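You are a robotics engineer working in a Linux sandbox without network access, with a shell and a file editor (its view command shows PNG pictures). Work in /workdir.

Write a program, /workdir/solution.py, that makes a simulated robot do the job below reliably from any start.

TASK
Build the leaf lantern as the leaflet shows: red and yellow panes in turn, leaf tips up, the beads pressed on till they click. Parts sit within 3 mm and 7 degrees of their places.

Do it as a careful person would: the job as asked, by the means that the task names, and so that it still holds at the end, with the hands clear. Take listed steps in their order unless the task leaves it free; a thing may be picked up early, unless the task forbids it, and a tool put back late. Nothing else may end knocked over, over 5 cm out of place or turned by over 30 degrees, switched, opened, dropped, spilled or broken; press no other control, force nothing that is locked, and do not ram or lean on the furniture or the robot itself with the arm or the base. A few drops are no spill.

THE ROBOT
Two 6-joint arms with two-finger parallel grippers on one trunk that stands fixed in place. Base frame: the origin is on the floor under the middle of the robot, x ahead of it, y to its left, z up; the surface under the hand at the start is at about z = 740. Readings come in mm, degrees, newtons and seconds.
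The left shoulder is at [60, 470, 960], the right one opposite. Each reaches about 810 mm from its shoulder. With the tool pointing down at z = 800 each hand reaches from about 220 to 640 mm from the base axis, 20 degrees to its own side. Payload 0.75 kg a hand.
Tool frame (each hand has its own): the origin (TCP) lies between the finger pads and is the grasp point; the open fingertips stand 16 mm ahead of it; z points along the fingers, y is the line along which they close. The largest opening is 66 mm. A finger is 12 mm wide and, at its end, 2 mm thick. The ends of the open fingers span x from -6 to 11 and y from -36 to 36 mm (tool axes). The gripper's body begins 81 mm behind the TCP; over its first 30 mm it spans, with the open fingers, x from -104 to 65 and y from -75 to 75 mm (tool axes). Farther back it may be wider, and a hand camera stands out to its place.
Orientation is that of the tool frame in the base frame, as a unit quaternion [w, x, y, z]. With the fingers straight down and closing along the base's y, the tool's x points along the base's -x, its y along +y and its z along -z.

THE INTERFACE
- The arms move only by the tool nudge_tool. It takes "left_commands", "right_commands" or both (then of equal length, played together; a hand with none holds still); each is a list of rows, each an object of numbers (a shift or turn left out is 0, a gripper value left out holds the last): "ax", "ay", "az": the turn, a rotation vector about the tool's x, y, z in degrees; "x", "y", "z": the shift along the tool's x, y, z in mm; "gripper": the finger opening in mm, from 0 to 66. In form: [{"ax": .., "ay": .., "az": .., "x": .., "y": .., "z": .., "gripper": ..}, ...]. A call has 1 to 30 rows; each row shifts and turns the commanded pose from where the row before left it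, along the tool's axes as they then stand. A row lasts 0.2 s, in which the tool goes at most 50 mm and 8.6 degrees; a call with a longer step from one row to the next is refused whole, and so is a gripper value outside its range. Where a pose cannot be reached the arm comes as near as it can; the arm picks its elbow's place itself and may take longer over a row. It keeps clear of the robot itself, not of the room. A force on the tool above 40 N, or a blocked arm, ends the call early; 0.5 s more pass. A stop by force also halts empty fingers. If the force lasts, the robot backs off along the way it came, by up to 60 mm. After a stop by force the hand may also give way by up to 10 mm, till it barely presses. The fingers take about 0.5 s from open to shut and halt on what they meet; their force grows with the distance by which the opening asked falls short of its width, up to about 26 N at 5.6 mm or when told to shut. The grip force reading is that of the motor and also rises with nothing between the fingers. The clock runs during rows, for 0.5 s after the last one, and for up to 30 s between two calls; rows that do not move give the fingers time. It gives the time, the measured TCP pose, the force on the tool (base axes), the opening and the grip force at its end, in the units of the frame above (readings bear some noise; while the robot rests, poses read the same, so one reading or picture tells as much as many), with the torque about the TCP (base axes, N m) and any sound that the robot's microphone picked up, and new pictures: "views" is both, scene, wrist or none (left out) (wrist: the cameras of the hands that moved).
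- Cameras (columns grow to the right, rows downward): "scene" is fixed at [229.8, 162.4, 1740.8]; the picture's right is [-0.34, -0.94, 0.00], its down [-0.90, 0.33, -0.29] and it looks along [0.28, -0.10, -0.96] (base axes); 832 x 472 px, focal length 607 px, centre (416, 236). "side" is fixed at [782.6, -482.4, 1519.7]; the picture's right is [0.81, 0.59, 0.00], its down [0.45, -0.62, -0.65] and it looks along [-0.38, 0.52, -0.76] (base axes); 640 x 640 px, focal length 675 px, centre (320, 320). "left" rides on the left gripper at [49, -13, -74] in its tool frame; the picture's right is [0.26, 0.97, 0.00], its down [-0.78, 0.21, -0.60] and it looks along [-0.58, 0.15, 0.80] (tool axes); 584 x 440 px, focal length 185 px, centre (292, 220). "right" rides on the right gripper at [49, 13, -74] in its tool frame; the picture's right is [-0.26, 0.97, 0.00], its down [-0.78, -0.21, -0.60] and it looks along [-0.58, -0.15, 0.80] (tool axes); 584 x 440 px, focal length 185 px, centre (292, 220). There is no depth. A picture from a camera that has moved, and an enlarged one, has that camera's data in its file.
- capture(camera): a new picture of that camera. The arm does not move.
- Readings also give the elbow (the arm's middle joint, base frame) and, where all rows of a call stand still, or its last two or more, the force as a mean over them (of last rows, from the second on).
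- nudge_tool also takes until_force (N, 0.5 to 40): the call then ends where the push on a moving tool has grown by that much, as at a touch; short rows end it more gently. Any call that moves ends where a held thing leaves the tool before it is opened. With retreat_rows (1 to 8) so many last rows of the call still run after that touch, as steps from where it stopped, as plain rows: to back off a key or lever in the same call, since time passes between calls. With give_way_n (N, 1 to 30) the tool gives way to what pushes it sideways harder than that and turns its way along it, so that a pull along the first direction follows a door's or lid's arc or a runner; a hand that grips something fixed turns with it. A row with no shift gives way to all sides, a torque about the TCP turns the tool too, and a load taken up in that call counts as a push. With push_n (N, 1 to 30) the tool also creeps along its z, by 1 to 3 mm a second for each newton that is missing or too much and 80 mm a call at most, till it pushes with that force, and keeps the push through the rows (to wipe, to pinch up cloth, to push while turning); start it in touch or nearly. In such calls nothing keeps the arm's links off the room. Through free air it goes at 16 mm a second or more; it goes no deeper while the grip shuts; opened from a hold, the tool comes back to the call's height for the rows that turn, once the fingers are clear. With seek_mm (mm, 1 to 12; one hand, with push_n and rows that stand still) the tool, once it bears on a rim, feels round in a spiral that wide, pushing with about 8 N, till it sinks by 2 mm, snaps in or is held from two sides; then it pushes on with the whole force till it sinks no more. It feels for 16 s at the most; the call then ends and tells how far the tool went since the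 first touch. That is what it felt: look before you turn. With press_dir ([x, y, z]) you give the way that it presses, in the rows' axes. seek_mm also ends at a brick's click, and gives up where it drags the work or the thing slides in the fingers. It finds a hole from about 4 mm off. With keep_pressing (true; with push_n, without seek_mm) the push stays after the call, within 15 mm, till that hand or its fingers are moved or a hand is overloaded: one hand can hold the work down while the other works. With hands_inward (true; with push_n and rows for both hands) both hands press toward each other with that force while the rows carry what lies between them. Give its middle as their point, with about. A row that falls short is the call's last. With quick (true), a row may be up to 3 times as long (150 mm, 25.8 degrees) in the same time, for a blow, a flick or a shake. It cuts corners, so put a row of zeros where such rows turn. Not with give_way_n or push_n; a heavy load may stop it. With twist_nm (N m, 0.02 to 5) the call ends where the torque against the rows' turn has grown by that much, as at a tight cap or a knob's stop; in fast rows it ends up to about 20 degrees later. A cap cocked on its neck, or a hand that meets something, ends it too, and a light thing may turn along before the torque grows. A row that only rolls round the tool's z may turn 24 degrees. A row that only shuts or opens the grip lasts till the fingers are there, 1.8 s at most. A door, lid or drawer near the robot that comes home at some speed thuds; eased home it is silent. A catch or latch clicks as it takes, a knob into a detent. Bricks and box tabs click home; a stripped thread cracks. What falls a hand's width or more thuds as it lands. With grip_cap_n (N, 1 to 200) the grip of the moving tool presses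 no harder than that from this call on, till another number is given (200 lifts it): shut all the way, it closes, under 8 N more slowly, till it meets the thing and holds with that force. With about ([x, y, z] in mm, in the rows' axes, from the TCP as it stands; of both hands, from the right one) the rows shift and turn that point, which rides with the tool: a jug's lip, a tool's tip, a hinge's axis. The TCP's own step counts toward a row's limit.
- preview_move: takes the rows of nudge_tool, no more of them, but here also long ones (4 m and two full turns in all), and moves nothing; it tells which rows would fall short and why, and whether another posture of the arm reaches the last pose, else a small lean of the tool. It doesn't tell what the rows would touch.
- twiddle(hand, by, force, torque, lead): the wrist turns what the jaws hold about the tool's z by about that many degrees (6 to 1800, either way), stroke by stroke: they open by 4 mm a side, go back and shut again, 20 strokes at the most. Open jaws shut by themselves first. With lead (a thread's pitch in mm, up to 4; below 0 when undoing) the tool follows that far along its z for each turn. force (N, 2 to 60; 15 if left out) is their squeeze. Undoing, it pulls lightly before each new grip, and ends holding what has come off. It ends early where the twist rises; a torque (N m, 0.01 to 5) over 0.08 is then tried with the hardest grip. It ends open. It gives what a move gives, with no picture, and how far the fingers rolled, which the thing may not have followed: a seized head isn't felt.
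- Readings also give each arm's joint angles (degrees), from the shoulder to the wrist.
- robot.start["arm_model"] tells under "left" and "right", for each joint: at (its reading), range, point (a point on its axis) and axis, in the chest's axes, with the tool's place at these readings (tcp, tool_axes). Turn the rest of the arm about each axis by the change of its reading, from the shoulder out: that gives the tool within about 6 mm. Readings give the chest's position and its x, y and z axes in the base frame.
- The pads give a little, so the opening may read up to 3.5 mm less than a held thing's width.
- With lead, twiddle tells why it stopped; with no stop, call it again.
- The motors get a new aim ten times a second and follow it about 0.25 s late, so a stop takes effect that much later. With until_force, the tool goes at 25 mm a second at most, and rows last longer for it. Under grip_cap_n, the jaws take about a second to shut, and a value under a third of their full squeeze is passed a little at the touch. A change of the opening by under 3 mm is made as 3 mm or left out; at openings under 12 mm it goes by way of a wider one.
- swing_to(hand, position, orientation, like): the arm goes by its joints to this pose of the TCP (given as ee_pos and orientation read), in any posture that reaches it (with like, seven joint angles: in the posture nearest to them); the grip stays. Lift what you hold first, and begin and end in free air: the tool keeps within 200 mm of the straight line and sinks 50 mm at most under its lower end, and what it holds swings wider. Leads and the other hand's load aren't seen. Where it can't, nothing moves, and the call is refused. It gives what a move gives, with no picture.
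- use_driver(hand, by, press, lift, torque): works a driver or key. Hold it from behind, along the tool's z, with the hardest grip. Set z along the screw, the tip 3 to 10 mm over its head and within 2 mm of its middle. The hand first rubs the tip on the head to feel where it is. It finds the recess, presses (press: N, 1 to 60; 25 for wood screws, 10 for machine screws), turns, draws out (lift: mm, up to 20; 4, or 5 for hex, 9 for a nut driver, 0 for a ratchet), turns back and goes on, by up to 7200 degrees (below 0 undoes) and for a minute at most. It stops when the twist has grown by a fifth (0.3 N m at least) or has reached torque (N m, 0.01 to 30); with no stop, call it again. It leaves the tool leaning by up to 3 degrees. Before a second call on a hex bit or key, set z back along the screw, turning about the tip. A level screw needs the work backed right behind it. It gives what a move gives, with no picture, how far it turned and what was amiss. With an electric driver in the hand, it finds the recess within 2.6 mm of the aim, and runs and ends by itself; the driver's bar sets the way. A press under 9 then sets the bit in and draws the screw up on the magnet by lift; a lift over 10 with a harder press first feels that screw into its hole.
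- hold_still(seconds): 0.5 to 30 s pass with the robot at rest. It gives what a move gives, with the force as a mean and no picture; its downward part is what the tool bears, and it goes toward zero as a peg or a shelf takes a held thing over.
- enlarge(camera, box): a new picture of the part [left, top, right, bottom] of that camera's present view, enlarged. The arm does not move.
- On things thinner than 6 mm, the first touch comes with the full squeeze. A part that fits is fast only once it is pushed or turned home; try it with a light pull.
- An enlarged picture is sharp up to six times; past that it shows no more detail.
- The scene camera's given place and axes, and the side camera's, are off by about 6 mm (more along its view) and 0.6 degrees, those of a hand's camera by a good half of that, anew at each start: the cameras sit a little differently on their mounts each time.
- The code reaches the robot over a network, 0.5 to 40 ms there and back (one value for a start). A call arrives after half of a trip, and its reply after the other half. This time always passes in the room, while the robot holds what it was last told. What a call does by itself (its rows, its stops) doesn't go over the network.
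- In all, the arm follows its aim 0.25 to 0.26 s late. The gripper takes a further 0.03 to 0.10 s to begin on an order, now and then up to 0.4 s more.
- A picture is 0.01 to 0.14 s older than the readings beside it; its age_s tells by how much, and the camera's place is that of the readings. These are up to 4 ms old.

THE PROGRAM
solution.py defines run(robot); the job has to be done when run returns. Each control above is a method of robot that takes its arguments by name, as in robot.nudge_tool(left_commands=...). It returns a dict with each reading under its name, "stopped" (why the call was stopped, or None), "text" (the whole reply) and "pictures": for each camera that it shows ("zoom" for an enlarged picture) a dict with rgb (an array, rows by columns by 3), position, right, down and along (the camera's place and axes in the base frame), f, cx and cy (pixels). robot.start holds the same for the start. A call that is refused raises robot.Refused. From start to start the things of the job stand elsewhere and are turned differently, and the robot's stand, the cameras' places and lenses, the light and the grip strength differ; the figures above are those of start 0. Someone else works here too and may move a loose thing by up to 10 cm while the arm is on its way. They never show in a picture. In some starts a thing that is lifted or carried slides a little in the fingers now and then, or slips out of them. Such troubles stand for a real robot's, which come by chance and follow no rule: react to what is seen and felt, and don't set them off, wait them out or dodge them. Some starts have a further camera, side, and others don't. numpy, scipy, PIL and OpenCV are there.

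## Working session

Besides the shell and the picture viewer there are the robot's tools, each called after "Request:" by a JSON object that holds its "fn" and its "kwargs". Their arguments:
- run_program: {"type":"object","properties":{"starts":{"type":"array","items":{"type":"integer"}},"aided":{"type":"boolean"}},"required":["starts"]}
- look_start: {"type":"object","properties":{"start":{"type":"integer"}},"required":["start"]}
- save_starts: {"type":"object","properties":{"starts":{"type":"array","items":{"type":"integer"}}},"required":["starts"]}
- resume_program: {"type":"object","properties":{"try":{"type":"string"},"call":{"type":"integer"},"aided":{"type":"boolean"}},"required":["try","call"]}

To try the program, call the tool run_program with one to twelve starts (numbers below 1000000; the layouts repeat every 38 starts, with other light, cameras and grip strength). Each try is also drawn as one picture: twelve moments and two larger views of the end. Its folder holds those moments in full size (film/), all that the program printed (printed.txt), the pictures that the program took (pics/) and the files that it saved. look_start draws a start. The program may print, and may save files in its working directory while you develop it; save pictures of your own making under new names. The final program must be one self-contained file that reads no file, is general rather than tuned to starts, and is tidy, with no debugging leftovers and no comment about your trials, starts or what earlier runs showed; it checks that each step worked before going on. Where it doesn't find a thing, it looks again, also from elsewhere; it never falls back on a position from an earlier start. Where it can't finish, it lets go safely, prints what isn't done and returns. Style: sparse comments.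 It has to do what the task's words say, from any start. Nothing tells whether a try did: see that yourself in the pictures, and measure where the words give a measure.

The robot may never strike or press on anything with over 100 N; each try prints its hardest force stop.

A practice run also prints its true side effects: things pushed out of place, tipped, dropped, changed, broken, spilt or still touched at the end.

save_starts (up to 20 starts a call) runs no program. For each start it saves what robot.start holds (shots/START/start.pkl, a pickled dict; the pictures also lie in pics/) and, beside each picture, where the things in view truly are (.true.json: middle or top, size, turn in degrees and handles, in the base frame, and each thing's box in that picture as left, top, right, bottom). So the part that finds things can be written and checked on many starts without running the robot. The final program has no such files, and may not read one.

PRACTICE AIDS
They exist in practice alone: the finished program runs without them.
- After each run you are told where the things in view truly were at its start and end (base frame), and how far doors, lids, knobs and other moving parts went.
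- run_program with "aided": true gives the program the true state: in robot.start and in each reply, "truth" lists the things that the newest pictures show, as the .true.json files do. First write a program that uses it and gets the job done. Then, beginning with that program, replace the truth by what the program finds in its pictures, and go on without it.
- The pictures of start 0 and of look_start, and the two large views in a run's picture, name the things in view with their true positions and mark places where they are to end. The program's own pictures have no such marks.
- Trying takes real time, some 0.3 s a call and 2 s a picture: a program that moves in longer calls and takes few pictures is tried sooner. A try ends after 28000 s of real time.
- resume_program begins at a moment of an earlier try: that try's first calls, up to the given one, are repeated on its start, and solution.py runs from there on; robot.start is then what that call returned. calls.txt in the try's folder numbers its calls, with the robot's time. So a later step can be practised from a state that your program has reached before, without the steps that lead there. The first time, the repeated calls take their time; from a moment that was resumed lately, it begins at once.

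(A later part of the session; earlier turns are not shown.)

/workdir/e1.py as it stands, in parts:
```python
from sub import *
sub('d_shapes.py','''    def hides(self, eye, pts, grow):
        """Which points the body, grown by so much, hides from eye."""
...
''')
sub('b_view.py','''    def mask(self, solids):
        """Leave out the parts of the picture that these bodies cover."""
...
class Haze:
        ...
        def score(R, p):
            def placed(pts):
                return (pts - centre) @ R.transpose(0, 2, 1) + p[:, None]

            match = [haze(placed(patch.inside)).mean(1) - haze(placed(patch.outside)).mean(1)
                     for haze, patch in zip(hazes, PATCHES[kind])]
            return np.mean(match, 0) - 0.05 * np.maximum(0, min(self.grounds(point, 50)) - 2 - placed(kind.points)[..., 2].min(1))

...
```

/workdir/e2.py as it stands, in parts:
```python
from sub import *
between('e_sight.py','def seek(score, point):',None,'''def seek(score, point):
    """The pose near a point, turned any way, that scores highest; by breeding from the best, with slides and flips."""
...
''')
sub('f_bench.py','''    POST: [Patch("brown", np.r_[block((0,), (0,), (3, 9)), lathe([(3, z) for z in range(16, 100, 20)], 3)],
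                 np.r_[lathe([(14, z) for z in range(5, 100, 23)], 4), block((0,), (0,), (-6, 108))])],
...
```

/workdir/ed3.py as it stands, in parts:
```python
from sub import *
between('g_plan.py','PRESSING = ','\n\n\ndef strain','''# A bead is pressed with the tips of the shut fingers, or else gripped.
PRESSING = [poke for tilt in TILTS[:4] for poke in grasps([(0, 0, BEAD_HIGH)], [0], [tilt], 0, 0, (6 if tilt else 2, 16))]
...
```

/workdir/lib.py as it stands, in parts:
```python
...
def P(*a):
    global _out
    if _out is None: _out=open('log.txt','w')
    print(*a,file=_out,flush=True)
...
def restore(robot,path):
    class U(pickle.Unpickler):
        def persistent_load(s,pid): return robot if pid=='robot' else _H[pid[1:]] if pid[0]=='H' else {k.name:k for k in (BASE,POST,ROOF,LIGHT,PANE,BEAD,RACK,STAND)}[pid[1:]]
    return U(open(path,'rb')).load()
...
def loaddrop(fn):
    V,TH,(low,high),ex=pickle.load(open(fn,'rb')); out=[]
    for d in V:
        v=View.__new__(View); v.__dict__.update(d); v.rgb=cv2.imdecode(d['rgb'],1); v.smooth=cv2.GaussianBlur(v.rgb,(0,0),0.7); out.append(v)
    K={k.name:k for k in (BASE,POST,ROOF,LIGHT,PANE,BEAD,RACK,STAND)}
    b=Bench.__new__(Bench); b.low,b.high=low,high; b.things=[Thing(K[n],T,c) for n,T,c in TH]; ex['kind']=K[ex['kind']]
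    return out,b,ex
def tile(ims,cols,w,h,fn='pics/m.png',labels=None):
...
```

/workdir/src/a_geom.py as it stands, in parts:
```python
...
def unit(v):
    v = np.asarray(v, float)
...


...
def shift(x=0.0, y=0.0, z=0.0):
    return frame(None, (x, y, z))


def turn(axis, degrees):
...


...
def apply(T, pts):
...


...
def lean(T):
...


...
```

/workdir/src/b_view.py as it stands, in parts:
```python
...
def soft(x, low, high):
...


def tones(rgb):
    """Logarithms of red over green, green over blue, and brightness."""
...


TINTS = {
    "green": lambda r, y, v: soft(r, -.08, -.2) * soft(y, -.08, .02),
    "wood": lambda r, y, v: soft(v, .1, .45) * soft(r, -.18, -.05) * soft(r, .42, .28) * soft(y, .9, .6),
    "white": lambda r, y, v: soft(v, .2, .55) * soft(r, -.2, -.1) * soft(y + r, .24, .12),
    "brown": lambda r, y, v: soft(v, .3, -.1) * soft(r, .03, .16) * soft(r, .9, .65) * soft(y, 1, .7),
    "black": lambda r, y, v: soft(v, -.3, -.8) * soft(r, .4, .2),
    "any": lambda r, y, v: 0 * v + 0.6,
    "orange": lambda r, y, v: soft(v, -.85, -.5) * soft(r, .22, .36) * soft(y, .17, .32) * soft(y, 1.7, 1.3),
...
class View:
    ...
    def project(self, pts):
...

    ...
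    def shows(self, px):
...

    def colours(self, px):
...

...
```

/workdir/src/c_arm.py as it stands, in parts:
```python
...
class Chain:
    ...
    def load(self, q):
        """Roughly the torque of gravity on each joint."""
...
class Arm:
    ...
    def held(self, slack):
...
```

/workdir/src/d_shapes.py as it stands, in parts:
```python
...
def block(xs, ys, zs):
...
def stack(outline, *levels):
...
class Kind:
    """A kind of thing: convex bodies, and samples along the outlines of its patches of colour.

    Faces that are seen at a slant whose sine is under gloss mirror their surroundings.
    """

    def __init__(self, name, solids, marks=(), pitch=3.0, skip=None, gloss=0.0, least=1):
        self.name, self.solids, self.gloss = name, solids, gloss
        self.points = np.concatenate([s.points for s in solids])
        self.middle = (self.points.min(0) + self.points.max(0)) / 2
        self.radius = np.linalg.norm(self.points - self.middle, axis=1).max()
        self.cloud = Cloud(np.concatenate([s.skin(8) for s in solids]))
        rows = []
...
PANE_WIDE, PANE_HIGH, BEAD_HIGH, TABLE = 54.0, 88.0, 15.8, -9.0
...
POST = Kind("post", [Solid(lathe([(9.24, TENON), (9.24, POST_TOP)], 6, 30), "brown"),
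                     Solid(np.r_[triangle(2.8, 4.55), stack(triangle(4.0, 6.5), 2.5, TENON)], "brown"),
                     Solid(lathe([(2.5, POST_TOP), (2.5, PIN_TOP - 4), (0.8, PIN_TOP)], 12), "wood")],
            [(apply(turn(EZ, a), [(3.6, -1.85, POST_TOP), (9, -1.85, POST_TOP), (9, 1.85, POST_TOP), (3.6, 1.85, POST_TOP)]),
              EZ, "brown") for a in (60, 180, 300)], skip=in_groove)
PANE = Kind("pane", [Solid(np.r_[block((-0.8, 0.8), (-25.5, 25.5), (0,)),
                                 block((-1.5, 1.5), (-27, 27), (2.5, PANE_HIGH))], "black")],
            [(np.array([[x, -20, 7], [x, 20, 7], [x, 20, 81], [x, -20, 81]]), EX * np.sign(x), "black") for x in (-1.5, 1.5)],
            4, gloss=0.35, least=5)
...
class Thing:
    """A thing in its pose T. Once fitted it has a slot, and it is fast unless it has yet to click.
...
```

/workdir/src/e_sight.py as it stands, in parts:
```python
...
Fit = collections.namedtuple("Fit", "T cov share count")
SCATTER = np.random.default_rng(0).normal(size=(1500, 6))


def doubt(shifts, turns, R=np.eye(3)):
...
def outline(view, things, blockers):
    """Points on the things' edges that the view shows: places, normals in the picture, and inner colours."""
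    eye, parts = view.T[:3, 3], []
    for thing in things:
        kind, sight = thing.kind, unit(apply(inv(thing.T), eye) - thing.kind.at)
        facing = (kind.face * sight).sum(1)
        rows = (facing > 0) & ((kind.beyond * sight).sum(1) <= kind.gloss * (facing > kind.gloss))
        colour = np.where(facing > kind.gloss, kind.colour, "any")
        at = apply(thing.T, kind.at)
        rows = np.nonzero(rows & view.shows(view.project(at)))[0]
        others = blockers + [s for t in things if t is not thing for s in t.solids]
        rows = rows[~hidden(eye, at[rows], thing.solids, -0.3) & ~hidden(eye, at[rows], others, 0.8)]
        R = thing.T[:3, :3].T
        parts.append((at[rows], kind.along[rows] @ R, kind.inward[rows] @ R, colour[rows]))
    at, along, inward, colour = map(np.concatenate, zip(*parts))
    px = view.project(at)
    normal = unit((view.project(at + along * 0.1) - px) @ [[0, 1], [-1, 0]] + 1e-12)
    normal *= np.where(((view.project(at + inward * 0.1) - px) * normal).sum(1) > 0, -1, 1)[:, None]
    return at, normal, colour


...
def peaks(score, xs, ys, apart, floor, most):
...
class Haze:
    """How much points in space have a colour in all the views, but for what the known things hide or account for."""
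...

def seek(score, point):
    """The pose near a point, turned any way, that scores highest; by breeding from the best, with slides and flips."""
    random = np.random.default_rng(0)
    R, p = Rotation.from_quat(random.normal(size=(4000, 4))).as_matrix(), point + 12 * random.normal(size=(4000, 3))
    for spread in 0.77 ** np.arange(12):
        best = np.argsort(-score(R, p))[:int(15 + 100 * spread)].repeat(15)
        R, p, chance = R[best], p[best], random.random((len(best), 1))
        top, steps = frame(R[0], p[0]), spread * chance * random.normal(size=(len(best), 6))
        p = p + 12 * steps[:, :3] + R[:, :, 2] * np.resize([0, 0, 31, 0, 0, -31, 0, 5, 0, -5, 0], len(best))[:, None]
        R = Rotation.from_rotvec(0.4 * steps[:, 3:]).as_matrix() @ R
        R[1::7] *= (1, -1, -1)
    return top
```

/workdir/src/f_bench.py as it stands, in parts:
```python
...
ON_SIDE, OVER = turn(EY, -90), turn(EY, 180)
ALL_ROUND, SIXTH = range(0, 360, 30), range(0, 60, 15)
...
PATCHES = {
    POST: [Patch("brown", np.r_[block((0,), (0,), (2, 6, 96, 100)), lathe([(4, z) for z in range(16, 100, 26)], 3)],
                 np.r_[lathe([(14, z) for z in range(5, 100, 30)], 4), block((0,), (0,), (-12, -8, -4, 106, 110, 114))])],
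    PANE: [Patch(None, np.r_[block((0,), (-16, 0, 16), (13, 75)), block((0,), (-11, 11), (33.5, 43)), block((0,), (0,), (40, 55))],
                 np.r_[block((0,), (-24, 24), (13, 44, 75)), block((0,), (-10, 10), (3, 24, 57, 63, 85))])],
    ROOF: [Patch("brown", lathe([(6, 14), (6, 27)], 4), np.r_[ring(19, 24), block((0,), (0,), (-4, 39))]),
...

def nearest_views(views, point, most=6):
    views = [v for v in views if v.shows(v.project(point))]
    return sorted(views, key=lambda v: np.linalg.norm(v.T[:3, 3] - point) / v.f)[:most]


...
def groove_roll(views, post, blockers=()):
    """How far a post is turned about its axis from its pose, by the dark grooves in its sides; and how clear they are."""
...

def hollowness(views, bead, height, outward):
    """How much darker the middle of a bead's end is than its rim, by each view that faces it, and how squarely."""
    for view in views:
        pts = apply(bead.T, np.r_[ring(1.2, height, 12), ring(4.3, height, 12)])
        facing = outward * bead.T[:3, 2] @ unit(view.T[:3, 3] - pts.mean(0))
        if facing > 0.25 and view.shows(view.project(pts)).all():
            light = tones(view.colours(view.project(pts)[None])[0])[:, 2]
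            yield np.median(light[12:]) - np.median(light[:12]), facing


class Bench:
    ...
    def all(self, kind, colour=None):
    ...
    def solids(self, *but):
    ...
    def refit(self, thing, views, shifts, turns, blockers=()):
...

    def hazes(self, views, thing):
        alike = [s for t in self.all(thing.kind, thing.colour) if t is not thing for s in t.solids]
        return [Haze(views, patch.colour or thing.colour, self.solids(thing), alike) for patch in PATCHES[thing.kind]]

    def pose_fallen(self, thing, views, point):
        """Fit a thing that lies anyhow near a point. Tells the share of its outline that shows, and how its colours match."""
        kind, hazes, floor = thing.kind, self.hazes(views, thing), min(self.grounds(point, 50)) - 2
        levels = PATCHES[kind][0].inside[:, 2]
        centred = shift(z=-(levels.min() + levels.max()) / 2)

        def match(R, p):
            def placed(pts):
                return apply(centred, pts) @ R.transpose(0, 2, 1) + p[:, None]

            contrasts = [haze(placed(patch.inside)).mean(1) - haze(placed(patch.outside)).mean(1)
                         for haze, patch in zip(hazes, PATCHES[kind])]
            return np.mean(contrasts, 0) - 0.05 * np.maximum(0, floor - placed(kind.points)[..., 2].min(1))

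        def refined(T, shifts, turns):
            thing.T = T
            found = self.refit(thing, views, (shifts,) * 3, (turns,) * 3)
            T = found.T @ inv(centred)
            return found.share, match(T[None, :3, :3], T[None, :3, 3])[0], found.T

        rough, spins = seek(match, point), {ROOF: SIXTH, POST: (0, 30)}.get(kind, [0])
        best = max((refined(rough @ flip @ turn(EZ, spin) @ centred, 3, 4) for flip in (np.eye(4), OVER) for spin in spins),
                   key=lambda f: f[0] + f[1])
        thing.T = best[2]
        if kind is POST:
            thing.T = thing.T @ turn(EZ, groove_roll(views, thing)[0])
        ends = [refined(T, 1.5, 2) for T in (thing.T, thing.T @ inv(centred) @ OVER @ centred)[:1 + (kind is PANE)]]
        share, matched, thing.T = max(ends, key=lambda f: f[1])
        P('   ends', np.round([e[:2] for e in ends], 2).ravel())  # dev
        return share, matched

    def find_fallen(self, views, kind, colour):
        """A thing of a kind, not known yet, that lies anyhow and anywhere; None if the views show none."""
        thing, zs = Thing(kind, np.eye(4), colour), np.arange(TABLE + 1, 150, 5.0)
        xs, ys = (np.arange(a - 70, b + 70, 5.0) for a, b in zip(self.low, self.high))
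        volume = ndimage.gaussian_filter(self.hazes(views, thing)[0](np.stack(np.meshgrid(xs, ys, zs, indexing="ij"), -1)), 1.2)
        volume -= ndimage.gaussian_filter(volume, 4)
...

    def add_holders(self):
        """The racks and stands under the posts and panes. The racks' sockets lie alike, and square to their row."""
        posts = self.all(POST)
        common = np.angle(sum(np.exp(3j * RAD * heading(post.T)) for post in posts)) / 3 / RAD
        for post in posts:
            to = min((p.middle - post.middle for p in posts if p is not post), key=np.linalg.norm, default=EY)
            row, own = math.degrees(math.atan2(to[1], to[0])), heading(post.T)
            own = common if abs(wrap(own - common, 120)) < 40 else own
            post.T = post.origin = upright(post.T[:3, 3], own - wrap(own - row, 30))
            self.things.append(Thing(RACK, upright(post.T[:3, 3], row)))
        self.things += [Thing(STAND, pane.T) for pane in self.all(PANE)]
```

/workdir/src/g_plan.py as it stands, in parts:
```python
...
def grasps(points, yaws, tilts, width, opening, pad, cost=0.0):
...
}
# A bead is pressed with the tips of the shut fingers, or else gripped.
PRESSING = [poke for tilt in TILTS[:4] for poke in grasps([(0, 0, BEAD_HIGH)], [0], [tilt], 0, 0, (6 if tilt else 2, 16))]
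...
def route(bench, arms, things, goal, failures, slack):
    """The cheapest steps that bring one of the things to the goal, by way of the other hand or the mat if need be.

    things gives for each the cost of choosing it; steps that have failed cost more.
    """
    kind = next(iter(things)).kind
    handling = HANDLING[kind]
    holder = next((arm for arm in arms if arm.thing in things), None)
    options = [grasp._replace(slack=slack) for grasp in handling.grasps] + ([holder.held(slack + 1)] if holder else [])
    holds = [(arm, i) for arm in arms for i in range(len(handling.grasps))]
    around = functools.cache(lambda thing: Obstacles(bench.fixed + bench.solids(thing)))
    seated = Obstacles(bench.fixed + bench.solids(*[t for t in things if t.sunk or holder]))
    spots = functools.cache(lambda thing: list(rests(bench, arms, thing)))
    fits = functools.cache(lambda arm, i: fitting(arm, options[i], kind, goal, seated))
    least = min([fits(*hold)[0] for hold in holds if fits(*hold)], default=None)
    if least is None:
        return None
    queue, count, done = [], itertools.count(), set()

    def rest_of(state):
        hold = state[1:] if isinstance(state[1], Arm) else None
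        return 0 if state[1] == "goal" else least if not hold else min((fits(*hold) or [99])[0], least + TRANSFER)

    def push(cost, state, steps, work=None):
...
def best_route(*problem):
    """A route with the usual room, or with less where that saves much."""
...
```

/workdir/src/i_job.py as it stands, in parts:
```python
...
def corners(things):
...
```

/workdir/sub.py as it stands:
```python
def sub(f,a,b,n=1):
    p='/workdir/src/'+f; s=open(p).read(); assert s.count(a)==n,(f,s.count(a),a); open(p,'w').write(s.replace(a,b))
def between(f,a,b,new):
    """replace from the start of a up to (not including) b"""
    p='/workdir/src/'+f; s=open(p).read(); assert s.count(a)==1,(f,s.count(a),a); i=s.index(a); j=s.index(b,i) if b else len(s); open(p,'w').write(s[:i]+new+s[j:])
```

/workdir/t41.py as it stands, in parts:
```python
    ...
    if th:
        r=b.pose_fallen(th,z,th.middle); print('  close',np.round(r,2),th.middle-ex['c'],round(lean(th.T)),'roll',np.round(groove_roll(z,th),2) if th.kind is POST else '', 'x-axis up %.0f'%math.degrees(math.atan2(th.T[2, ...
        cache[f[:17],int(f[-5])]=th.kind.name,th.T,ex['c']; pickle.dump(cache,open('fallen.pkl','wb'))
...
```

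View /workdir/pics/m024.png

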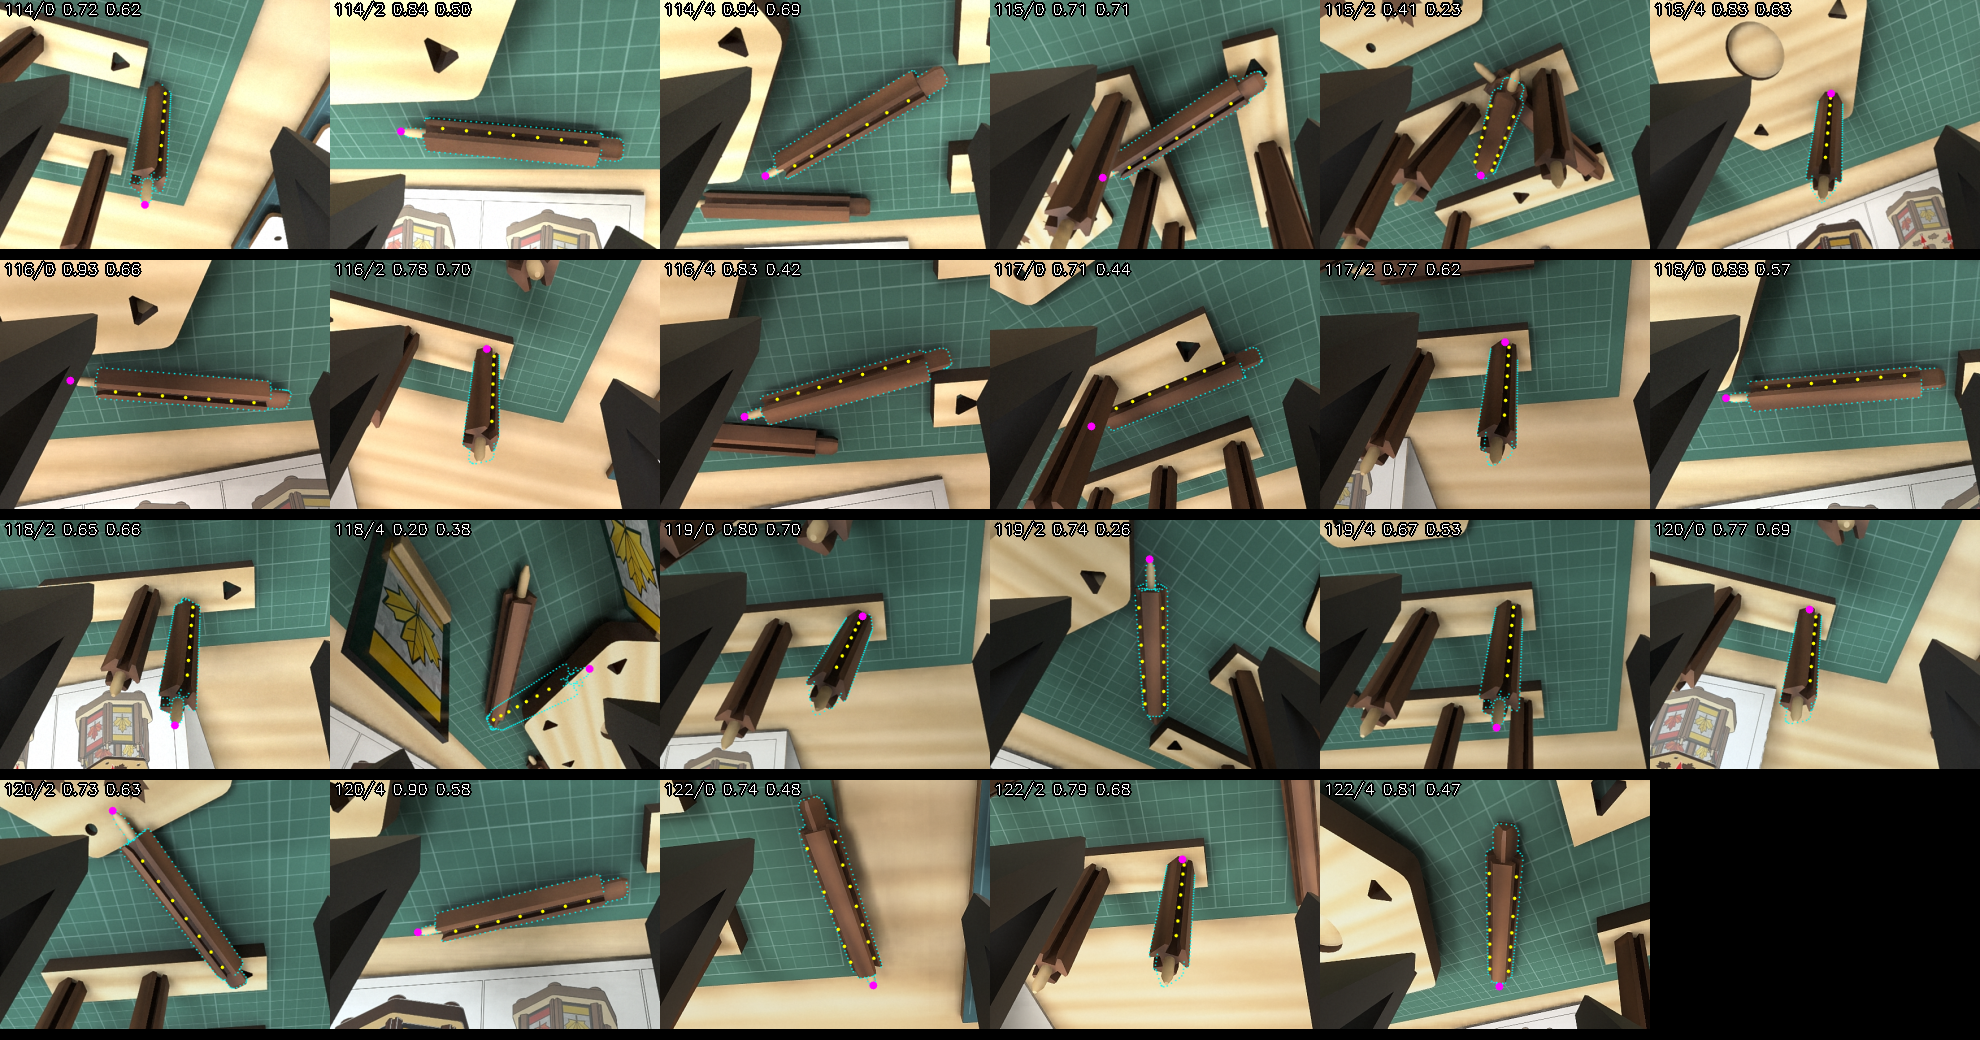

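```bash
cd /workdir && cat > e3.py <<'E'
from sub import *
between('f_bench.py','    def hazes(','    def add_holders','''    def hazes(self, views, thing):
        alike = [s for t in self.all(thing.kind, thing.colour) if t is not thing for s in t.solids]
        return [Haze(views, patch.colour or thing.colour, self.solids(thing), alike) for patch in PATCHES[thing.kind]]

    def pose_fallen(self, thing, views):
        """Fit a thing near its pose, either way up. Tells how much of its outline shows, and how its colours match."""
        kind, hazes, centre = thing.kind, self.hazes(views, thing), patch_centre(thing.kind)

        def refined(T, shifts, turns):
            thing.T = T
            found = self.refit(thing, views, (shifts,) * 3, (turns,) * 3)
            return found.share, contrast(kind, hazes, (found.T @ centre)[None])[0], found.T

        ends = []
        for T in thing.T, thing.T @ centre @ OVER @ inv(centre):
            if kind is PANE or lean(T) < 150:
                thing.T = max((refined(T @ turn(EZ, spin), 3, 4) for spin in SPINS.get(kind, [0])), key=lambda f: f[0])[2]
                ends.append(refined(thing.T @ turn(EZ, groove_roll(views, thing)[0] if kind is POST else 0), 1.5, 2))
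        share, matched, thing.T = max(ends, key=lambda f: f[0] + f[1])
        P('   ends', np.round([e[:2] for e in ends], 2).ravel())  # dev
        return share, matched

    def find_fallen(self, views, kind, colour):
        """A thing of a kind, not known yet, that lies anyhow and anywhere; None if the views show none."""
        thing, zs = Thing(kind, np.eye(4), colour), np.arange(TABLE + 1, 150, 5.0)
        xs, ys = (np.arange(a - 70, b + 70, 5.0) for a, b in zip(self.low, self.high))
        volume = ndimage.gaussian_filter(self.hazes(views, thing)[0](np.stack(np.meshgrid(xs, ys, zs, indexing="ij"), -1)), 1.2)
        volume -= ndimage.gaussian_filter(volume, 4)
        for x, y, value in peaks(volume.max(2), xs, ys, 25, 0.05, 10):
            point = np.array([x, y, zs[volume[xs == x][0, ys == y].argmax()]])
            near = nearest_views(views, point)
            thing.T = seek(functools.partial(contrast, kind, self.hazes(near, thing)), point) @ inv(patch_centre(kind))
            share, matched = self.pose_fallen(thing, near)
            P('   fallen', point, round(value, 2), thing.middle, round(lean(thing.T)), round(share, 2), round(matched, 2))  # dev
            if share > 0.3 and matched > 0.3 and share + matched > 0.85:
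                thing.origin, thing.sure = thing.T, False
                self.things.append(thing)
                return thing

''')
sub('f_bench.py','''def nearest_views(''','''SPINS = {ROOF: SIXTH, POST: (0, 30)}


def patch_centre(kind):
    levels = PATCHES[kind][0].inside[:, 2]
    return shift(z=(levels.min() + levels.max()) / 2)


def contrast(kind, hazes, poses):
    """How well a thing's patches of colour match, for each of these poses of their centre."""
    def placed(pts):
        return (pts - patch_centre(kind)[:3, 3]) @ poses[:, :3, :3].transpose(0, 2, 1) + poses[:, None, :3, 3]

    return np.mean([haze(placed(patch.inside)).mean(1) - haze(placed(patch.outside)).mean(1)
                    for haze, patch in zip(hazes, PATCHES[kind])], 0)


def nearest_views(''')
between('e_sight.py','def seek(score, point):',None,'''def seek(score, point):
    """The pose near a point, turned any way, that scores highest; by breeding from the best, with slides and flips."""
    random, poses = np.random.default_rng(0), np.tile(shift(*point), (4000, 1, 1))
    poses[:, :3, :3] = Rotation.from_quat(random.normal(size=(len(poses), 4))).as_matrix()
    for spread in 0.77 ** np.arange(13):
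        steps = spread * random.random((len(poses), 1)) * random.normal(size=(len(poses), 6))
        poses[:, :3, 3] += 15 * steps[:, :3] + poses[:, :3, 2] * np.resize(SLIDES, len(poses))[:, None]
        poses[:, :3, :3] = Rotation.from_rotvec(0.5 * steps[:, 3:]).as_matrix() @ poses[:, :3, :3]
        poses[1::7, :3, 1:3] *= -1
        poses = poses[np.argsort(-score(poses))[:int(15 + 100 * spread)].repeat(15)]
    return poses[0]
''')
sub('e_sight.py','''SCATTER = np.random.default_rng(0).normal(size=(1500, 6))
''','''SCATTER = np.random.default_rng(0).normal(size=(1500, 6))
SLIDES = [0, 0, 31, 0, 0, -31, 0, 5, 0, -5, 0]
''')
E
python3 e3.py && sed -i 's/b.pose_fallen(th,z,th.middle)/b.pose_fallen(th,z)/' t41.py; rm -f fallen.pkl; python3 t41.py 012345 2>&1 | cut -c1-150 | awk '/^runs/{printf "\n%s ", substr($0,15,10)} /ends/{e=$0} /fallen/{n++; l=$0} /time/{printf "n=%d %s | %s", n, $0, substr(l,length(l)-12); n=0} /close/{printf " | %s | %s", e, substr($0,22,40)}'
```

```text
114/drop0. n=1   time 1.0 0.7 | ] 0 0.71 0.73 |    ends [0.72 0.69] | -0.49 -0.2   0.53] 0 roll [1.15 8.44] x-
114/drop1. n=1   time 1.0 0.8 |  90 0.64 0.46 |    ends [0.74 0.64 0.7  0.54] | -0.73 -0.04  0.8 ] 90 roll  x-axis up 75
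114/drop2. n=1   time 2.8 0.9 |  90 0.84 0.86 |    ends [0.81 0.8  0.51 0.75] | -0.21 -0.77  0.58] 90 roll [0.57 5.84] x
114/drop3. n=1   time 1.3 0.6 |  91 0.66 0.82 |    ends [0.47 0.74 0.42 0.58] | 0.08 0.07 0.55] 90 roll  x-axis up -0
114/drop4. n=1   time 1.9 0.7 |  90 0.89 0.79 |    ends [0.94 0.71 0.59 0.59] |  0.75 -0.02  0.03] 90 roll [0.24 7.44] x
114/drop5. n=1   time 2.0 1.1 |  89 0.33 0.66 |    ends [0.33 0.78 0.31 0.63] | -0.04  0.35  0.85] 90 roll  x-axis up -1
115/drop0. n=1   time 1.9 0.3 |  90 0.74 0.68 |    ends [0.71 0.71 0.51 0.55] |  0.04 -0.13  0.09] 90 roll [-0.8   8.21]
115/drop1. n=1   time 1.0 0.8 | 100 0.59 0.79 |    ends [0.51 0.84 0.53 0.54] |  0.21 -0.11  0.21] 100 roll  x-axis up -
115/drop2. n=1   time 1.6 0.6 |  63 0.72 0.46 |    ends [0.68 0.37 0.41 0.32] | -0.51  0.34 -0.24] 63 roll [-0.87  4.19]
115/drop3. n=6   time 4.6 None | 107 0.07 0.17
115/drop4. n=1   time 2.1 0.7 | ] 0 0.71 0.69 |    ends [0.76 0.67] | -0.35  0.1   0.46] 0 roll [0.84 8.41] x-
115/drop5. n=1   time 1.4 0.8 |  90 0.55 0.65 |    ends [0.52 0.75 0.45 0.61] |  0.04 -0.14  0.68] 90 roll  x-axis up -0
116/drop0. n=1   time 1.9 0.4 |  90 0.76 0.65 |    ends [0.93 0.57 0.5  0.65] | 0.29 0.2  0.12] 90 roll [-1.62  8.61] x-
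116/drop1. n=1   time 1.4 1.0 |  89 0.51 0.77 |    ends [0.44 0.79 0.37 0.61] | -0.64  0.32  0.67] 90 roll  x-axis up 0
116/drop2. n=1   time 0.8 2.1 | ] 0 0.66 0.63 |    ends [0.7  0.64] | 0.28 0.28 0.72] 0 roll [0.91 7.86] x-axi
116/drop3. n=1   time 1.6 0.8 |  90 0.41 0.66 |    ends [0.54 0.69 0.48 0.5 ] | -0.07 -0.    0.58] 90 roll  x-axis up 0
116/drop4. n=1   time 1.3 0.7 |  90 0.76 0.41 |    ends [0.83 0.43 0.56 0.45] |  0.38 -0.72  0.12] 90 roll [0.66 6.48] x
116/drop5. n=1   time 1.4 1.1 |  90 0.47 0.72 |    ends [0.51 0.72 0.48 0.54] |  0.01 -0.14  0.82] 90 roll  x-axis up -1
117/drop0. n=1   time 1.4 0.2 |  90 0.79 0.55 |    ends [0.72 0.43 0.41 0.44] | -0.32 -0.18  0.57] 90 roll [-0.9   4.78]
117/drop1. n=1   time 1.2 1.3 | ] 4 0.68 0.43 |    ends [0.66 0.51 0.66 0.35] | -0.41  0.4   1.46] 4 roll  x-axis up -18
117/drop2. n=1   time 1.4 6.9 | ] 0 0.55 0.69 |    ends [0.66 0.59] | -0.5  -0.37  0.62] 0 roll [ 0.45 10.92] 
117/drop3. n=1   time 1.2 1.1 | ] 91 0.39 0.5 |    ends [0.23 0.4  0.22 0.33] | -0.13 -0.8  -0.51] 92 roll  x-axis up -1
117/drop5. n=1   time 1.2 0.6 |  90 0.61 0.75 |    ends [0.54 0.68 0.53 0.51] | 0.1  0.17 0.28] 90 roll  x-axis up 180
118/drop0. n=1   time 1.4 0.9 |  90 0.84 0.61 |    ends [0.87 0.57 0.69 0.48] |  0.27 -0.77 -0.13] 90 roll [-0.11  5.28]
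118/drop1. n=1   time 1.2 0.7 |  97 0.48 0.58 |    ends [0.4  0.69 0.34 0.62] | -0.07 -0.41  0.73] 97 roll  x-axis up 18
118/drop2. n=1   time 1.2 0.8 | ] 0 0.63 0.65 |    ends [0.65 0.66] |  0.12 -0.67  0.69] 0 roll [2.1  7.64] x-
118/drop3. n=7   time 5.0 None |  40 0.07 0.04
118/drop4. n=1   time 1.7 1.1 | ] 89 0.68 0.6 |    ends [0.83 0.56 0.52 0.47] | -0.81 -0.87 -0.09] 90 roll [-2.28  5.79]
118/drop5. n=1   time 1.1 0.8 |  92 0.43 0.53 |    ends [0.55 0.54 0.47 0.28] | -0.07  0.39  0.59] 92 roll  x-axis up 16
119/drop0. n=1   time 1.0 1.1 |  11 0.72 0.61 |    ends [0.7 0.6] | .28 -0.39  0.63] 11 roll [-0.44  6.94] x
119/drop1. n=1   time 1.8 0.4 |  80 0.59 0.48 |    ends [0.52 0.35 0.47 0.3 ] |  0.12 -0.41 -0.17] 80 roll  x-axis up -0
119/drop2. n=2   time 2.0 13.6 |  94 0.56 0.51 |    ends [0.62 0.35 0.75 0.26] | -0.6  -0.2   0.23] 90 roll [-2.13  4.97]
119/drop3. n=1   time 1.5 0.9 |  86 0.74 0.84 |    ends [0.6  0.78 0.55 0.53] | -0.53 -0.4   0.18] 86 roll  x-axis up 21
119/drop4. n=1   time 1.2 0.8 | 9] 0 0.7 0.62 |    ends [0.67 0.53] | 0.05 0.09 0.35] 0 roll [ 1.42 10.03] x-a
119/drop5. n=10   time 8.8 None |  66 0.01 0.03
120/drop0. n=1   time 1.5 1.3 | ] 0 0.72 0.67 |    ends [0.68 0.6 ] | -0.01  0.44  0.65] 0 roll [-0.1  7.6] x-
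120/drop1. n=1   time 1.6 1.0 | ] 4 0.78 0.51 |    ends [0.69 0.38 0.71 0.39] | 0.5  0.19 1.57] 176 roll  x-axis up -0
120/drop2. n=1   time 2.3 0.6 |  95 0.65 0.62 |    ends [0.72 0.55 0.51 0.58] | -0.38 -0.35  0.03] 95 roll [-0.97  6.95]
120/drop3. n=1   time 1.6 0.9 |  89 0.71 0.67 |    ends [0.64 0.67 0.58 0.54] |  0.47 -0.13  0.46] 89 roll  x-axis up 17
120/drop4. n=1   time 1.5 0.4 |  90 0.74 0.72 |    ends [0.9  0.67 0.6  0.61] | 0.29 0.06 0.07] 90 roll [-1.34  9.18] x-
120/drop5. n=1   time 1.1 1.0 |  90 0.65 0.76 |    ends [0.71 0.7  0.67 0.53] | -0.23  0.45  1.4 ] 90 roll  x-axis up 18
122/drop0. n=1   time 1.0 0.7 | ] 90 0.69 0.5 |    ends [0.75 0.47 0.48 0.55] | 0.18 0.5  0.13] 90 roll [0.07 5.84] x-ax
122/drop1. n=10   time 7.4 None |  82 0.02 0.05
122/drop2. n=1   time 1.0 1.1 | ] 0 0.68 0.68 |    ends [0.71 0.67] | -0.07  0.24  0.63] 0 roll [-0.17  6.32] 
122/drop3. n=1   time 1.3 1.0 |  91 0.48 0.66 |    ends [0.5  0.62 0.5  0.5 ] | -0.7   0.44  0.92] 91 roll  x-axis up -1
122/drop4. n=1   time 1.5 0.4 |  89 0.84 0.58 |    ends [0.81 0.47 0.43 0.45] | -0.05 -0.5   0.08] 90 roll [2.62 4.48] x
122/drop5. n=2   time 2.4 0.9 |  89 0.34 0.67 |    ends [0.13 0.4  0.18 0.13] | -0.66  1.4   4.92] 83 roll  x-axis up 20
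```

```bash
cd /workdir && cat > t42.py <<'E'
from lib import *
import lib,glob
cache=pickle.load(open('fallen.pkl','rb'))
for (g,n),(kn,T,c) in sorted(cache.items()):
    if kn!='pane': continue
    V,b,ex=loaddrop('%s/drop%d.pkl'%(g,n)); th=Thing(PANE,T,ex['colour']); out=[];fr=[]
    for v in [v for v in V[ex['nsearch']:] if v.f>200]:
        eye=apply(inv(T),v.T[:3,3]); s=np.sign(eye[0]); facing=abs(unit(eye-PANE.middle)[0])
        pts=block((1.5*s,),(-10.5,10.5),(32,33,34)); mir=pts*(1,1,-1)+(0,0,88)
        px=v.project(apply(T,np.array([pts,mir]))); t=tones(v.colours(px))[...,:2].sum(-1)
        out.append('%.2f(f%.1f,%d)'%((t[0]-t[1]).mean(),facing,v.shows(px).all()))
        px=v.project(apply(T,block((1.5*s,),(-23.5,23.5),(10,30,50,70))[None])); t=(tones(v.colours(px))-v.tone)[0]
        fr.append(np.median(t,0).round(2).tolist())
    print(g[-3:],n,round(abs(T[2,0]),1),out,fr)
E
python3 t42.py
```

```text
114 1 0.3 ['1.19(f0.8,1)', '1.08(f0.5,1)', '1.21(f0.5,1)'] [[-0.39, 0.23, -1.48], [-0.42, 0.27, -1.44], [-0.37, 0.18, -1.21]]
114 3 1.0 ['1.12(f0.9,1)', '0.87(f0.7,1)', '1.62(f0.7,1)'] [[0.02, 0.04, -0.48], [0.02, 0.01, -0.18], [0.07, 0.08, -0.91]]
114 5 1.0 ['1.11(f0.9,1)', '0.91(f0.8,1)', '1.00(f0.5,1)'] [[0.03, 0.02, -0.47], [0.01, 0.01, -0.1], [0.02, 0.08, -0.49]]
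115 1 1.0 ['1.37(f0.8,1)', '1.62(f0.9,1)', '1.25(f0.8,1)'] [[0.01, 0.03, -0.64], [0.0, 0.07, -0.95], [-0.01, 0.0, -0.31]]
115 5 1.0 ['1.04(f0.9,1)', '1.07(f0.7,1)', '1.32(f0.7,1)'] [[-0.01, 0.01, -0.4], [-0.01, 0.0, -0.35], [0.02, 0.06, -0.85]]
116 1 1.0 ['1.77(f0.8,1)', '1.14(f0.7,1)', '1.11(f0.8,1)'] [[0.04, 0.08, -0.59], [0.01, 0.04, -0.38], [0.01, 0.03, -0.21]]
116 3 1.0 ['1.10(f0.9,1)', '1.78(f0.7,1)', '1.01(f0.5,1)'] [[0.01, 0.03, -0.41], [0.07, 0.06, -0.9], [0.04, 0.07, -0.43]]
116 5 1.0 ['1.06(f0.8,1)', '0.73(f0.8,1)', '0.76(f0.5,1)'] [[0.06, 0.1, -0.97], [0.01, 0.04, -0.42], [0.03, 0.05, -0.45]]
117 1 0.1 ['1.40(f0.5,1)', '1.02(f0.3,1)', '1.20(f0.5,1)'] [[-0.48, 0.18, -1.31], [-0.54, 0.23, -1.2], [-0.53, 0.2, -1.27]]
117 3 1.0 ['1.18(f0.9,1)', '0.07(f0.8,1)', '0.33(f0.9,1)'] [[-0.0, 0.01, -0.45], [-0.03, -0.03, 0.5], [-0.0, -0.01, 0.07]]
117 5 1.0 ['1.17(f0.9,1)', '1.23(f0.9,1)', '1.57(f0.6,1)'] [[0.0, 0.02, -0.55], [-0.02, 0.01, -0.3], [0.0, 0.05, -0.63]]
118 1 0.9 ['0.96(f0.5,1)', '1.00(f0.7,1)', '0.55(f0.4,1)'] [[0.03, 0.06, -0.68], [0.02, 0.05, -0.32], [0.06, 0.12, -0.36]]
118 5 1.0 ['1.34(f0.3,1)', '0.96(f1.0,1)', '1.69(f0.6,1)'] [[0.07, 0.15, -0.4], [0.01, 0.01, -0.38], [0.04, 0.07, -0.66]]
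119 1 1.0 ['0.39(f0.9,1)', '0.95(f0.8,1)', '0.98(f0.8,1)'] [[-0.01, 0.0, 0.19], [0.02, 0.07, -0.71], [0.01, 0.05, -0.48]]
119 3 0.9 ['1.45(f0.7,1)', '1.16(f1.0,1)', '1.37(f0.6,1)'] [[0.04, 0.11, -0.84], [0.0, 0.01, -0.35], [0.04, 0.05, -0.78]]
120 1 0.1 ['-1.15(f0.5,1)', '-1.11(f0.6,1)', '-0.35(f0.1,1)'] [[-0.4, 0.22, -1.2], [0.15, 0.3, -1.13], [-0.06, 0.32, -0.29]]
120 3 1.0 ['0.88(f0.8,1)', '0.94(f0.9,1)', '0.26(f0.4,1)'] [[0.05, 0.04, -0.46], [0.04, 0.05, -0.7], [0.14, 0.2, -0.61]]
120 5 1.0 ['1.22(f0.8,1)', '1.67(f0.8,1)', '1.67(f0.9,1)'] [[-0.01, 0.11, -0.43], [0.02, 0.06, -0.78], [0.02, 0.07, -0.69]]
122 3 1.0 ['0.97(f0.7,1)', '0.51(f0.8,1)', '0.73(f0.8,1)'] [[0.03, 0.07, -0.44], [0.02, 0.03, -0.36], [0.04, 0.06, -0.44]]
122 5 0.9 ['0.58(f0.7,1)', '0.38(f0.6,1)', '0.80(f0.8,1)'] [[0.01, 0.06, 0.0], [0.06, 0.2, 0.81], [0.02, 0.05, -0.16]]
```

```bash
cd /workdir && cat > e4.py <<'E'
from sub import *
sub('b_view.py','''    "any": lambda''','''    "grey": lambda r, y, v: np.maximum(TINTS["black"](r, y, v), soft(v, .7, .1) * soft(r, -.25, -.12) * soft(r + y, .4, .25)),
    "any": lambda''')
sub('e_sight.py','''        colour = np.where(facing > kind.gloss, kind.colour, "any")
''','''        skyward = kind.gloss and abs(thing.T[2, 0]) > 0.6
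        colour = np.where(facing > kind.gloss, "grey" if skyward else kind.colour, "any")
''')
sub('d_shapes.py','''    Faces that are seen at a slant whose sine is under gloss mirror their surroundings.
''','''    Faces that are seen at a slant whose sine is under gloss mirror their surroundings; turned up, they look grey.
''')
between('f_bench.py','        ends = []\n','''        P('   ends''','''        def over(T):
            return T @ centre @ OVER @ inv(centre)

        ends = []
        for T in [thing.T] if kind is PANE else [T for T in (thing.T, over(thing.T)) if lean(T) < 150]:
            thing.T = max((refined(T @ turn(EZ, spin), 3, 4) for spin in SPINS.get(kind, [0])), key=lambda f: f[0])[2]
            if kind is POST:
                thing.T = thing.T @ turn(EZ, groove_roll(views, thing)[0])
            elif kind is PANE and leaf_tip(views, thing) < 0:
                thing.T = over(thing.T)
            ends.append(refined(thing.T, 1.5, 2))
        share, matched, thing.T = max(ends, key=lambda f: f[0] + f[1] / 2)
''')
sub('f_bench.py','''def hollowness(''','''def leaf_tip(views, pane):
    """Above 0 if a pane's leaf points along its z, going by the lobes beside the stem."""
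    vote = 0
    for view in views:
        sight = unit(apply(inv(pane.T), view.T[:3, 3]) - PANE.middle)
        lobes = block((1.5 * np.sign(sight[0]),), (-10.5, 10.5), (32, 33, 34))
        px = view.project(apply(pane.T, [lobes, lobes * (1, 1, -1) + (0, 0, PANE_HIGH)]))
        redness = tones(view.colours(px))[..., :2].sum(-1)
        vote += abs(sight[0]) * np.mean((redness[0] - redness[1]) * view.shows(px).all(0))
    return vote


def hollowness(''')
sub('g_plan.py','''# A bead is pressed with''','''# Things that have fallen over are also taken with the very tips, and posts also across their corners.
GLEANING = {
    POST: [grasp for yaws, width in (([0, 60], 18.4), ([30, 90], 16)) for grasp in
           grasps([(0, 0, 57), (0, 0, 85), (0, 0, 30)], yaws, (42, 52, 62, 75, 90, 110, 130, -75, -90), width, 27, (2, 13), 0.5)],
    PANE: grasps([(0, 0, z) for z in (36, 52, 20, 68, 8, 80)], [0], (-105, -90, -75, 75, 90, 105), PANE_WIDE, 63, (2, 15.6), 1.0)
    + grasps([(0, -20, z) for z in (20, 44, 68)], [90], (60, 90, 120), 3, 12, (2, 11), 0.5),
}
# A bead is pressed with''')
sub('g_plan.py','''    options = [grasp._replace(slack=slack) for grasp in handling.grasps] + ([holder.held(slack + 1)] if holder else [])
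    holds = [(arm, i) for arm in arms for i in range(len(handling.grasps))]
''','''    options = handling.grasps + GLEANING.get(kind, []) * (not holder and any(lean(t.T) > 20 for t in things))
    holds = [(arm, i) for arm in arms for i in range(len(options))]
    options = [grasp._replace(slack=slack) for grasp in options] + ([holder.held(slack + 1)] if holder else [])
''')
sub('g_plan.py','''    least = min([fits(*hold)[0] for hold in holds if fits(*hold)], default=None)
''','''    least = min([fits(arm, i)[0] for arm, i in holds if i < len(handling.grasps) and fits(arm, i)], default=None)
''')
E
python3 e4.py && rm -f fallen.pkl; python3 t41.py 012345 2>&1 | cut -c1-150 | awk '/^runs/{printf "\n%s ", substr($0,15,10)} /ends/{e=$0} /fallen/{n++; l=$0} /time/{printf "n=%d %s | %s", n, $0, substr(l,length(l)-12); n=0} /close/{printf " | %s | %s", e, substr($0,22,40)}' | grep 'drop[135]'
cat > t43.py <<'E'
from lib import *
import lib,glob
cache=pickle.load(open('fallen.pkl','rb'))
for (g,n),(kn,T,c) in sorted(cache.items()):
    if lean(T)<20 or (len(sys.argv)>1 and g[-3:]+'/%d'%n not in sys.argv[1:]): continue
    V,b,ex=loaddrop('%s/drop%d.pkl'%(g,n)); job=restore(None,glob.glob(g+'/ck_*.pkl')[0]); kind=ex['kind']
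    origin=[t for t in job.bench.all(kind) if not any(np.allclose(t.T,u.T,atol=3) for u in b.things)]
    th=min(origin,key=lambda t:np.linalg.norm(t.middle-c)); th.T=T
    if kind is PANE:
        for k,p in enumerate(job.bench.all(POST)): p.T=job.base.T@SLOTS[POST][k]; p.slot=k
    t=time.time(); r=best_route(job.bench,job.arms,{th:0},job.base.T@SLOTS[kind][n],collections.Counter())
    print(g[-3:],n,kn,c.round(),'axis',T[:3,2].round(1),'%.0fs'%(time.time()-t),r and (round(r[2],1),[(s.verb,s.arm.side[0],s.grasp.name,s.grasp.slack) for s in r[1]]))
E
echo; python3 t43.py
```

```text
114/drop1. n=1   time 1.2 0.8 |  90 0.64 0.46 |    ends [0.74 0.64] | -0.73 -0.04  0.8 ] 90 roll  x-axis up 75
114/drop3. n=1   time 2.1 0.9 |  90 0.86 0.85 |    ends [0.77 0.74] | -0.12  0.12  0.65] 90 roll  x-axis up 0
114/drop5. n=1   time 1.4 1.1 |  90 0.72 0.66 |    ends [0.73 0.77] | 0.11 0.33 0.81] 90 roll  x-axis up -180
115/drop1. n=1   time 0.9 0.7 | 100 0.75 0.79 |    ends [0.62 0.84] |  0.13 -0.11  0.25] 100 roll  x-axis up -
115/drop3. n=6   time 3.5 None |  108 0.1 0.14
115/drop5. n=1   time 1.0 0.7 |  90 0.78 0.63 |    ends [0.83 0.74] | -0.01 -0.09  0.76] 90 roll  x-axis up -0
116/drop1. n=1   time 1.0 1.0 |  89 0.85 0.78 |    ends [0.85 0.78] | -0.52  0.37  0.67] 90 roll  x-axis up 0
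116/drop3. n=1   time 1.4 1.0 |  90 0.71 0.67 |    ends [0.72 0.69] | -0.06 -0.01  0.63] 90 roll  x-axis up 0
116/drop5. n=1   time 1.7 1.0 | ] 90 0.82 0.7 |    ends [0.76 0.73] |  0.11 -0.07  0.85] 90 roll  x-axis up -0
117/drop1. n=1   time 0.9 1.3 | ] 4 0.68 0.43 |    ends [0.66 0.51] | -0.41  0.4   1.46] 4 roll  x-axis up -18
117/drop3. n=1   time 2.3 1.2 | 4] 90 0.7 0.5 |    ends [0.64 0.37] | -0.2  -0.46  0.81] 90 roll  x-axis up -1
117/drop5. n=1   time 1.2 0.5 | ] 90 0.77 0.7 |    ends [0.76 0.69] | -0.02  0.24  0.26] 90 roll  x-axis up 18
118/drop1. n=1   time 1.0 0.7 | ] 97 0.7 0.56 |    ends [0.67 0.7 ] | -0.03 -0.41  0.74] 97 roll  x-axis up 18
118/drop3. n=7   time 4.4 None | 40 0.05 -0.02
118/drop5. n=1   time 1.2 0.9 |  92 0.71 0.54 |    ends [0.7  0.55] | -0.13  0.4   0.59] 92 roll  x-axis up 16
119/drop1. n=1   time 1.0 0.3 |  80 0.76 0.48 |    ends [0.75 0.35] |  0.11 -0.38 -0.08] 80 roll  x-axis up 0
119/drop3. n=1   time 1.9 0.9 | ] 86 0.8 0.84 |    ends [0.73 0.78] | -0.48 -0.41  0.19] 86 roll  x-axis up 21
119/drop5. n=10   time 5.9 None | 113 0.01 0.02
120/drop1. n=1   time 1.1 1.0 | ] 4 0.78 0.51 |    ends [0.69 0.38] | 0.44 0.2  0.79] 4 roll  x-axis up 180
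120/drop3. n=1   time 2.0 0.9 |  89 0.79 0.68 |    ends [0.76 0.67] |  0.48 -0.12  0.44] 89 roll  x-axis up 17
120/drop5. n=1   time 2.3 1.0 |  90 0.82 0.76 |    ends [0.87 0.7 ] | -0.28  0.37  1.29] 90 roll  x-axis up 18
122/drop1. n=10   time 4.8 None |  84 0.06 0.05
122/drop3. n=1   time 2.0 1.2 |  91 0.73 0.68 |    ends [0.78 0.63] | -0.56  0.5   0.92] 91 roll  x-axis up -1
122/drop5. n=1   time 1.0 0.6 |  90 0.67 0.64 |    ends [0.8  0.64] | 0.24 0.35 0.09] 90 roll  x-axis up 18
Traceback (most recent call last):
  File "/workdir/t43.py", line 8, in <module>
    th=min(origin,key=lambda t:np.linalg.norm(t.middle-c)); th.T=T
ValueError: min() iterable argument is empty
```

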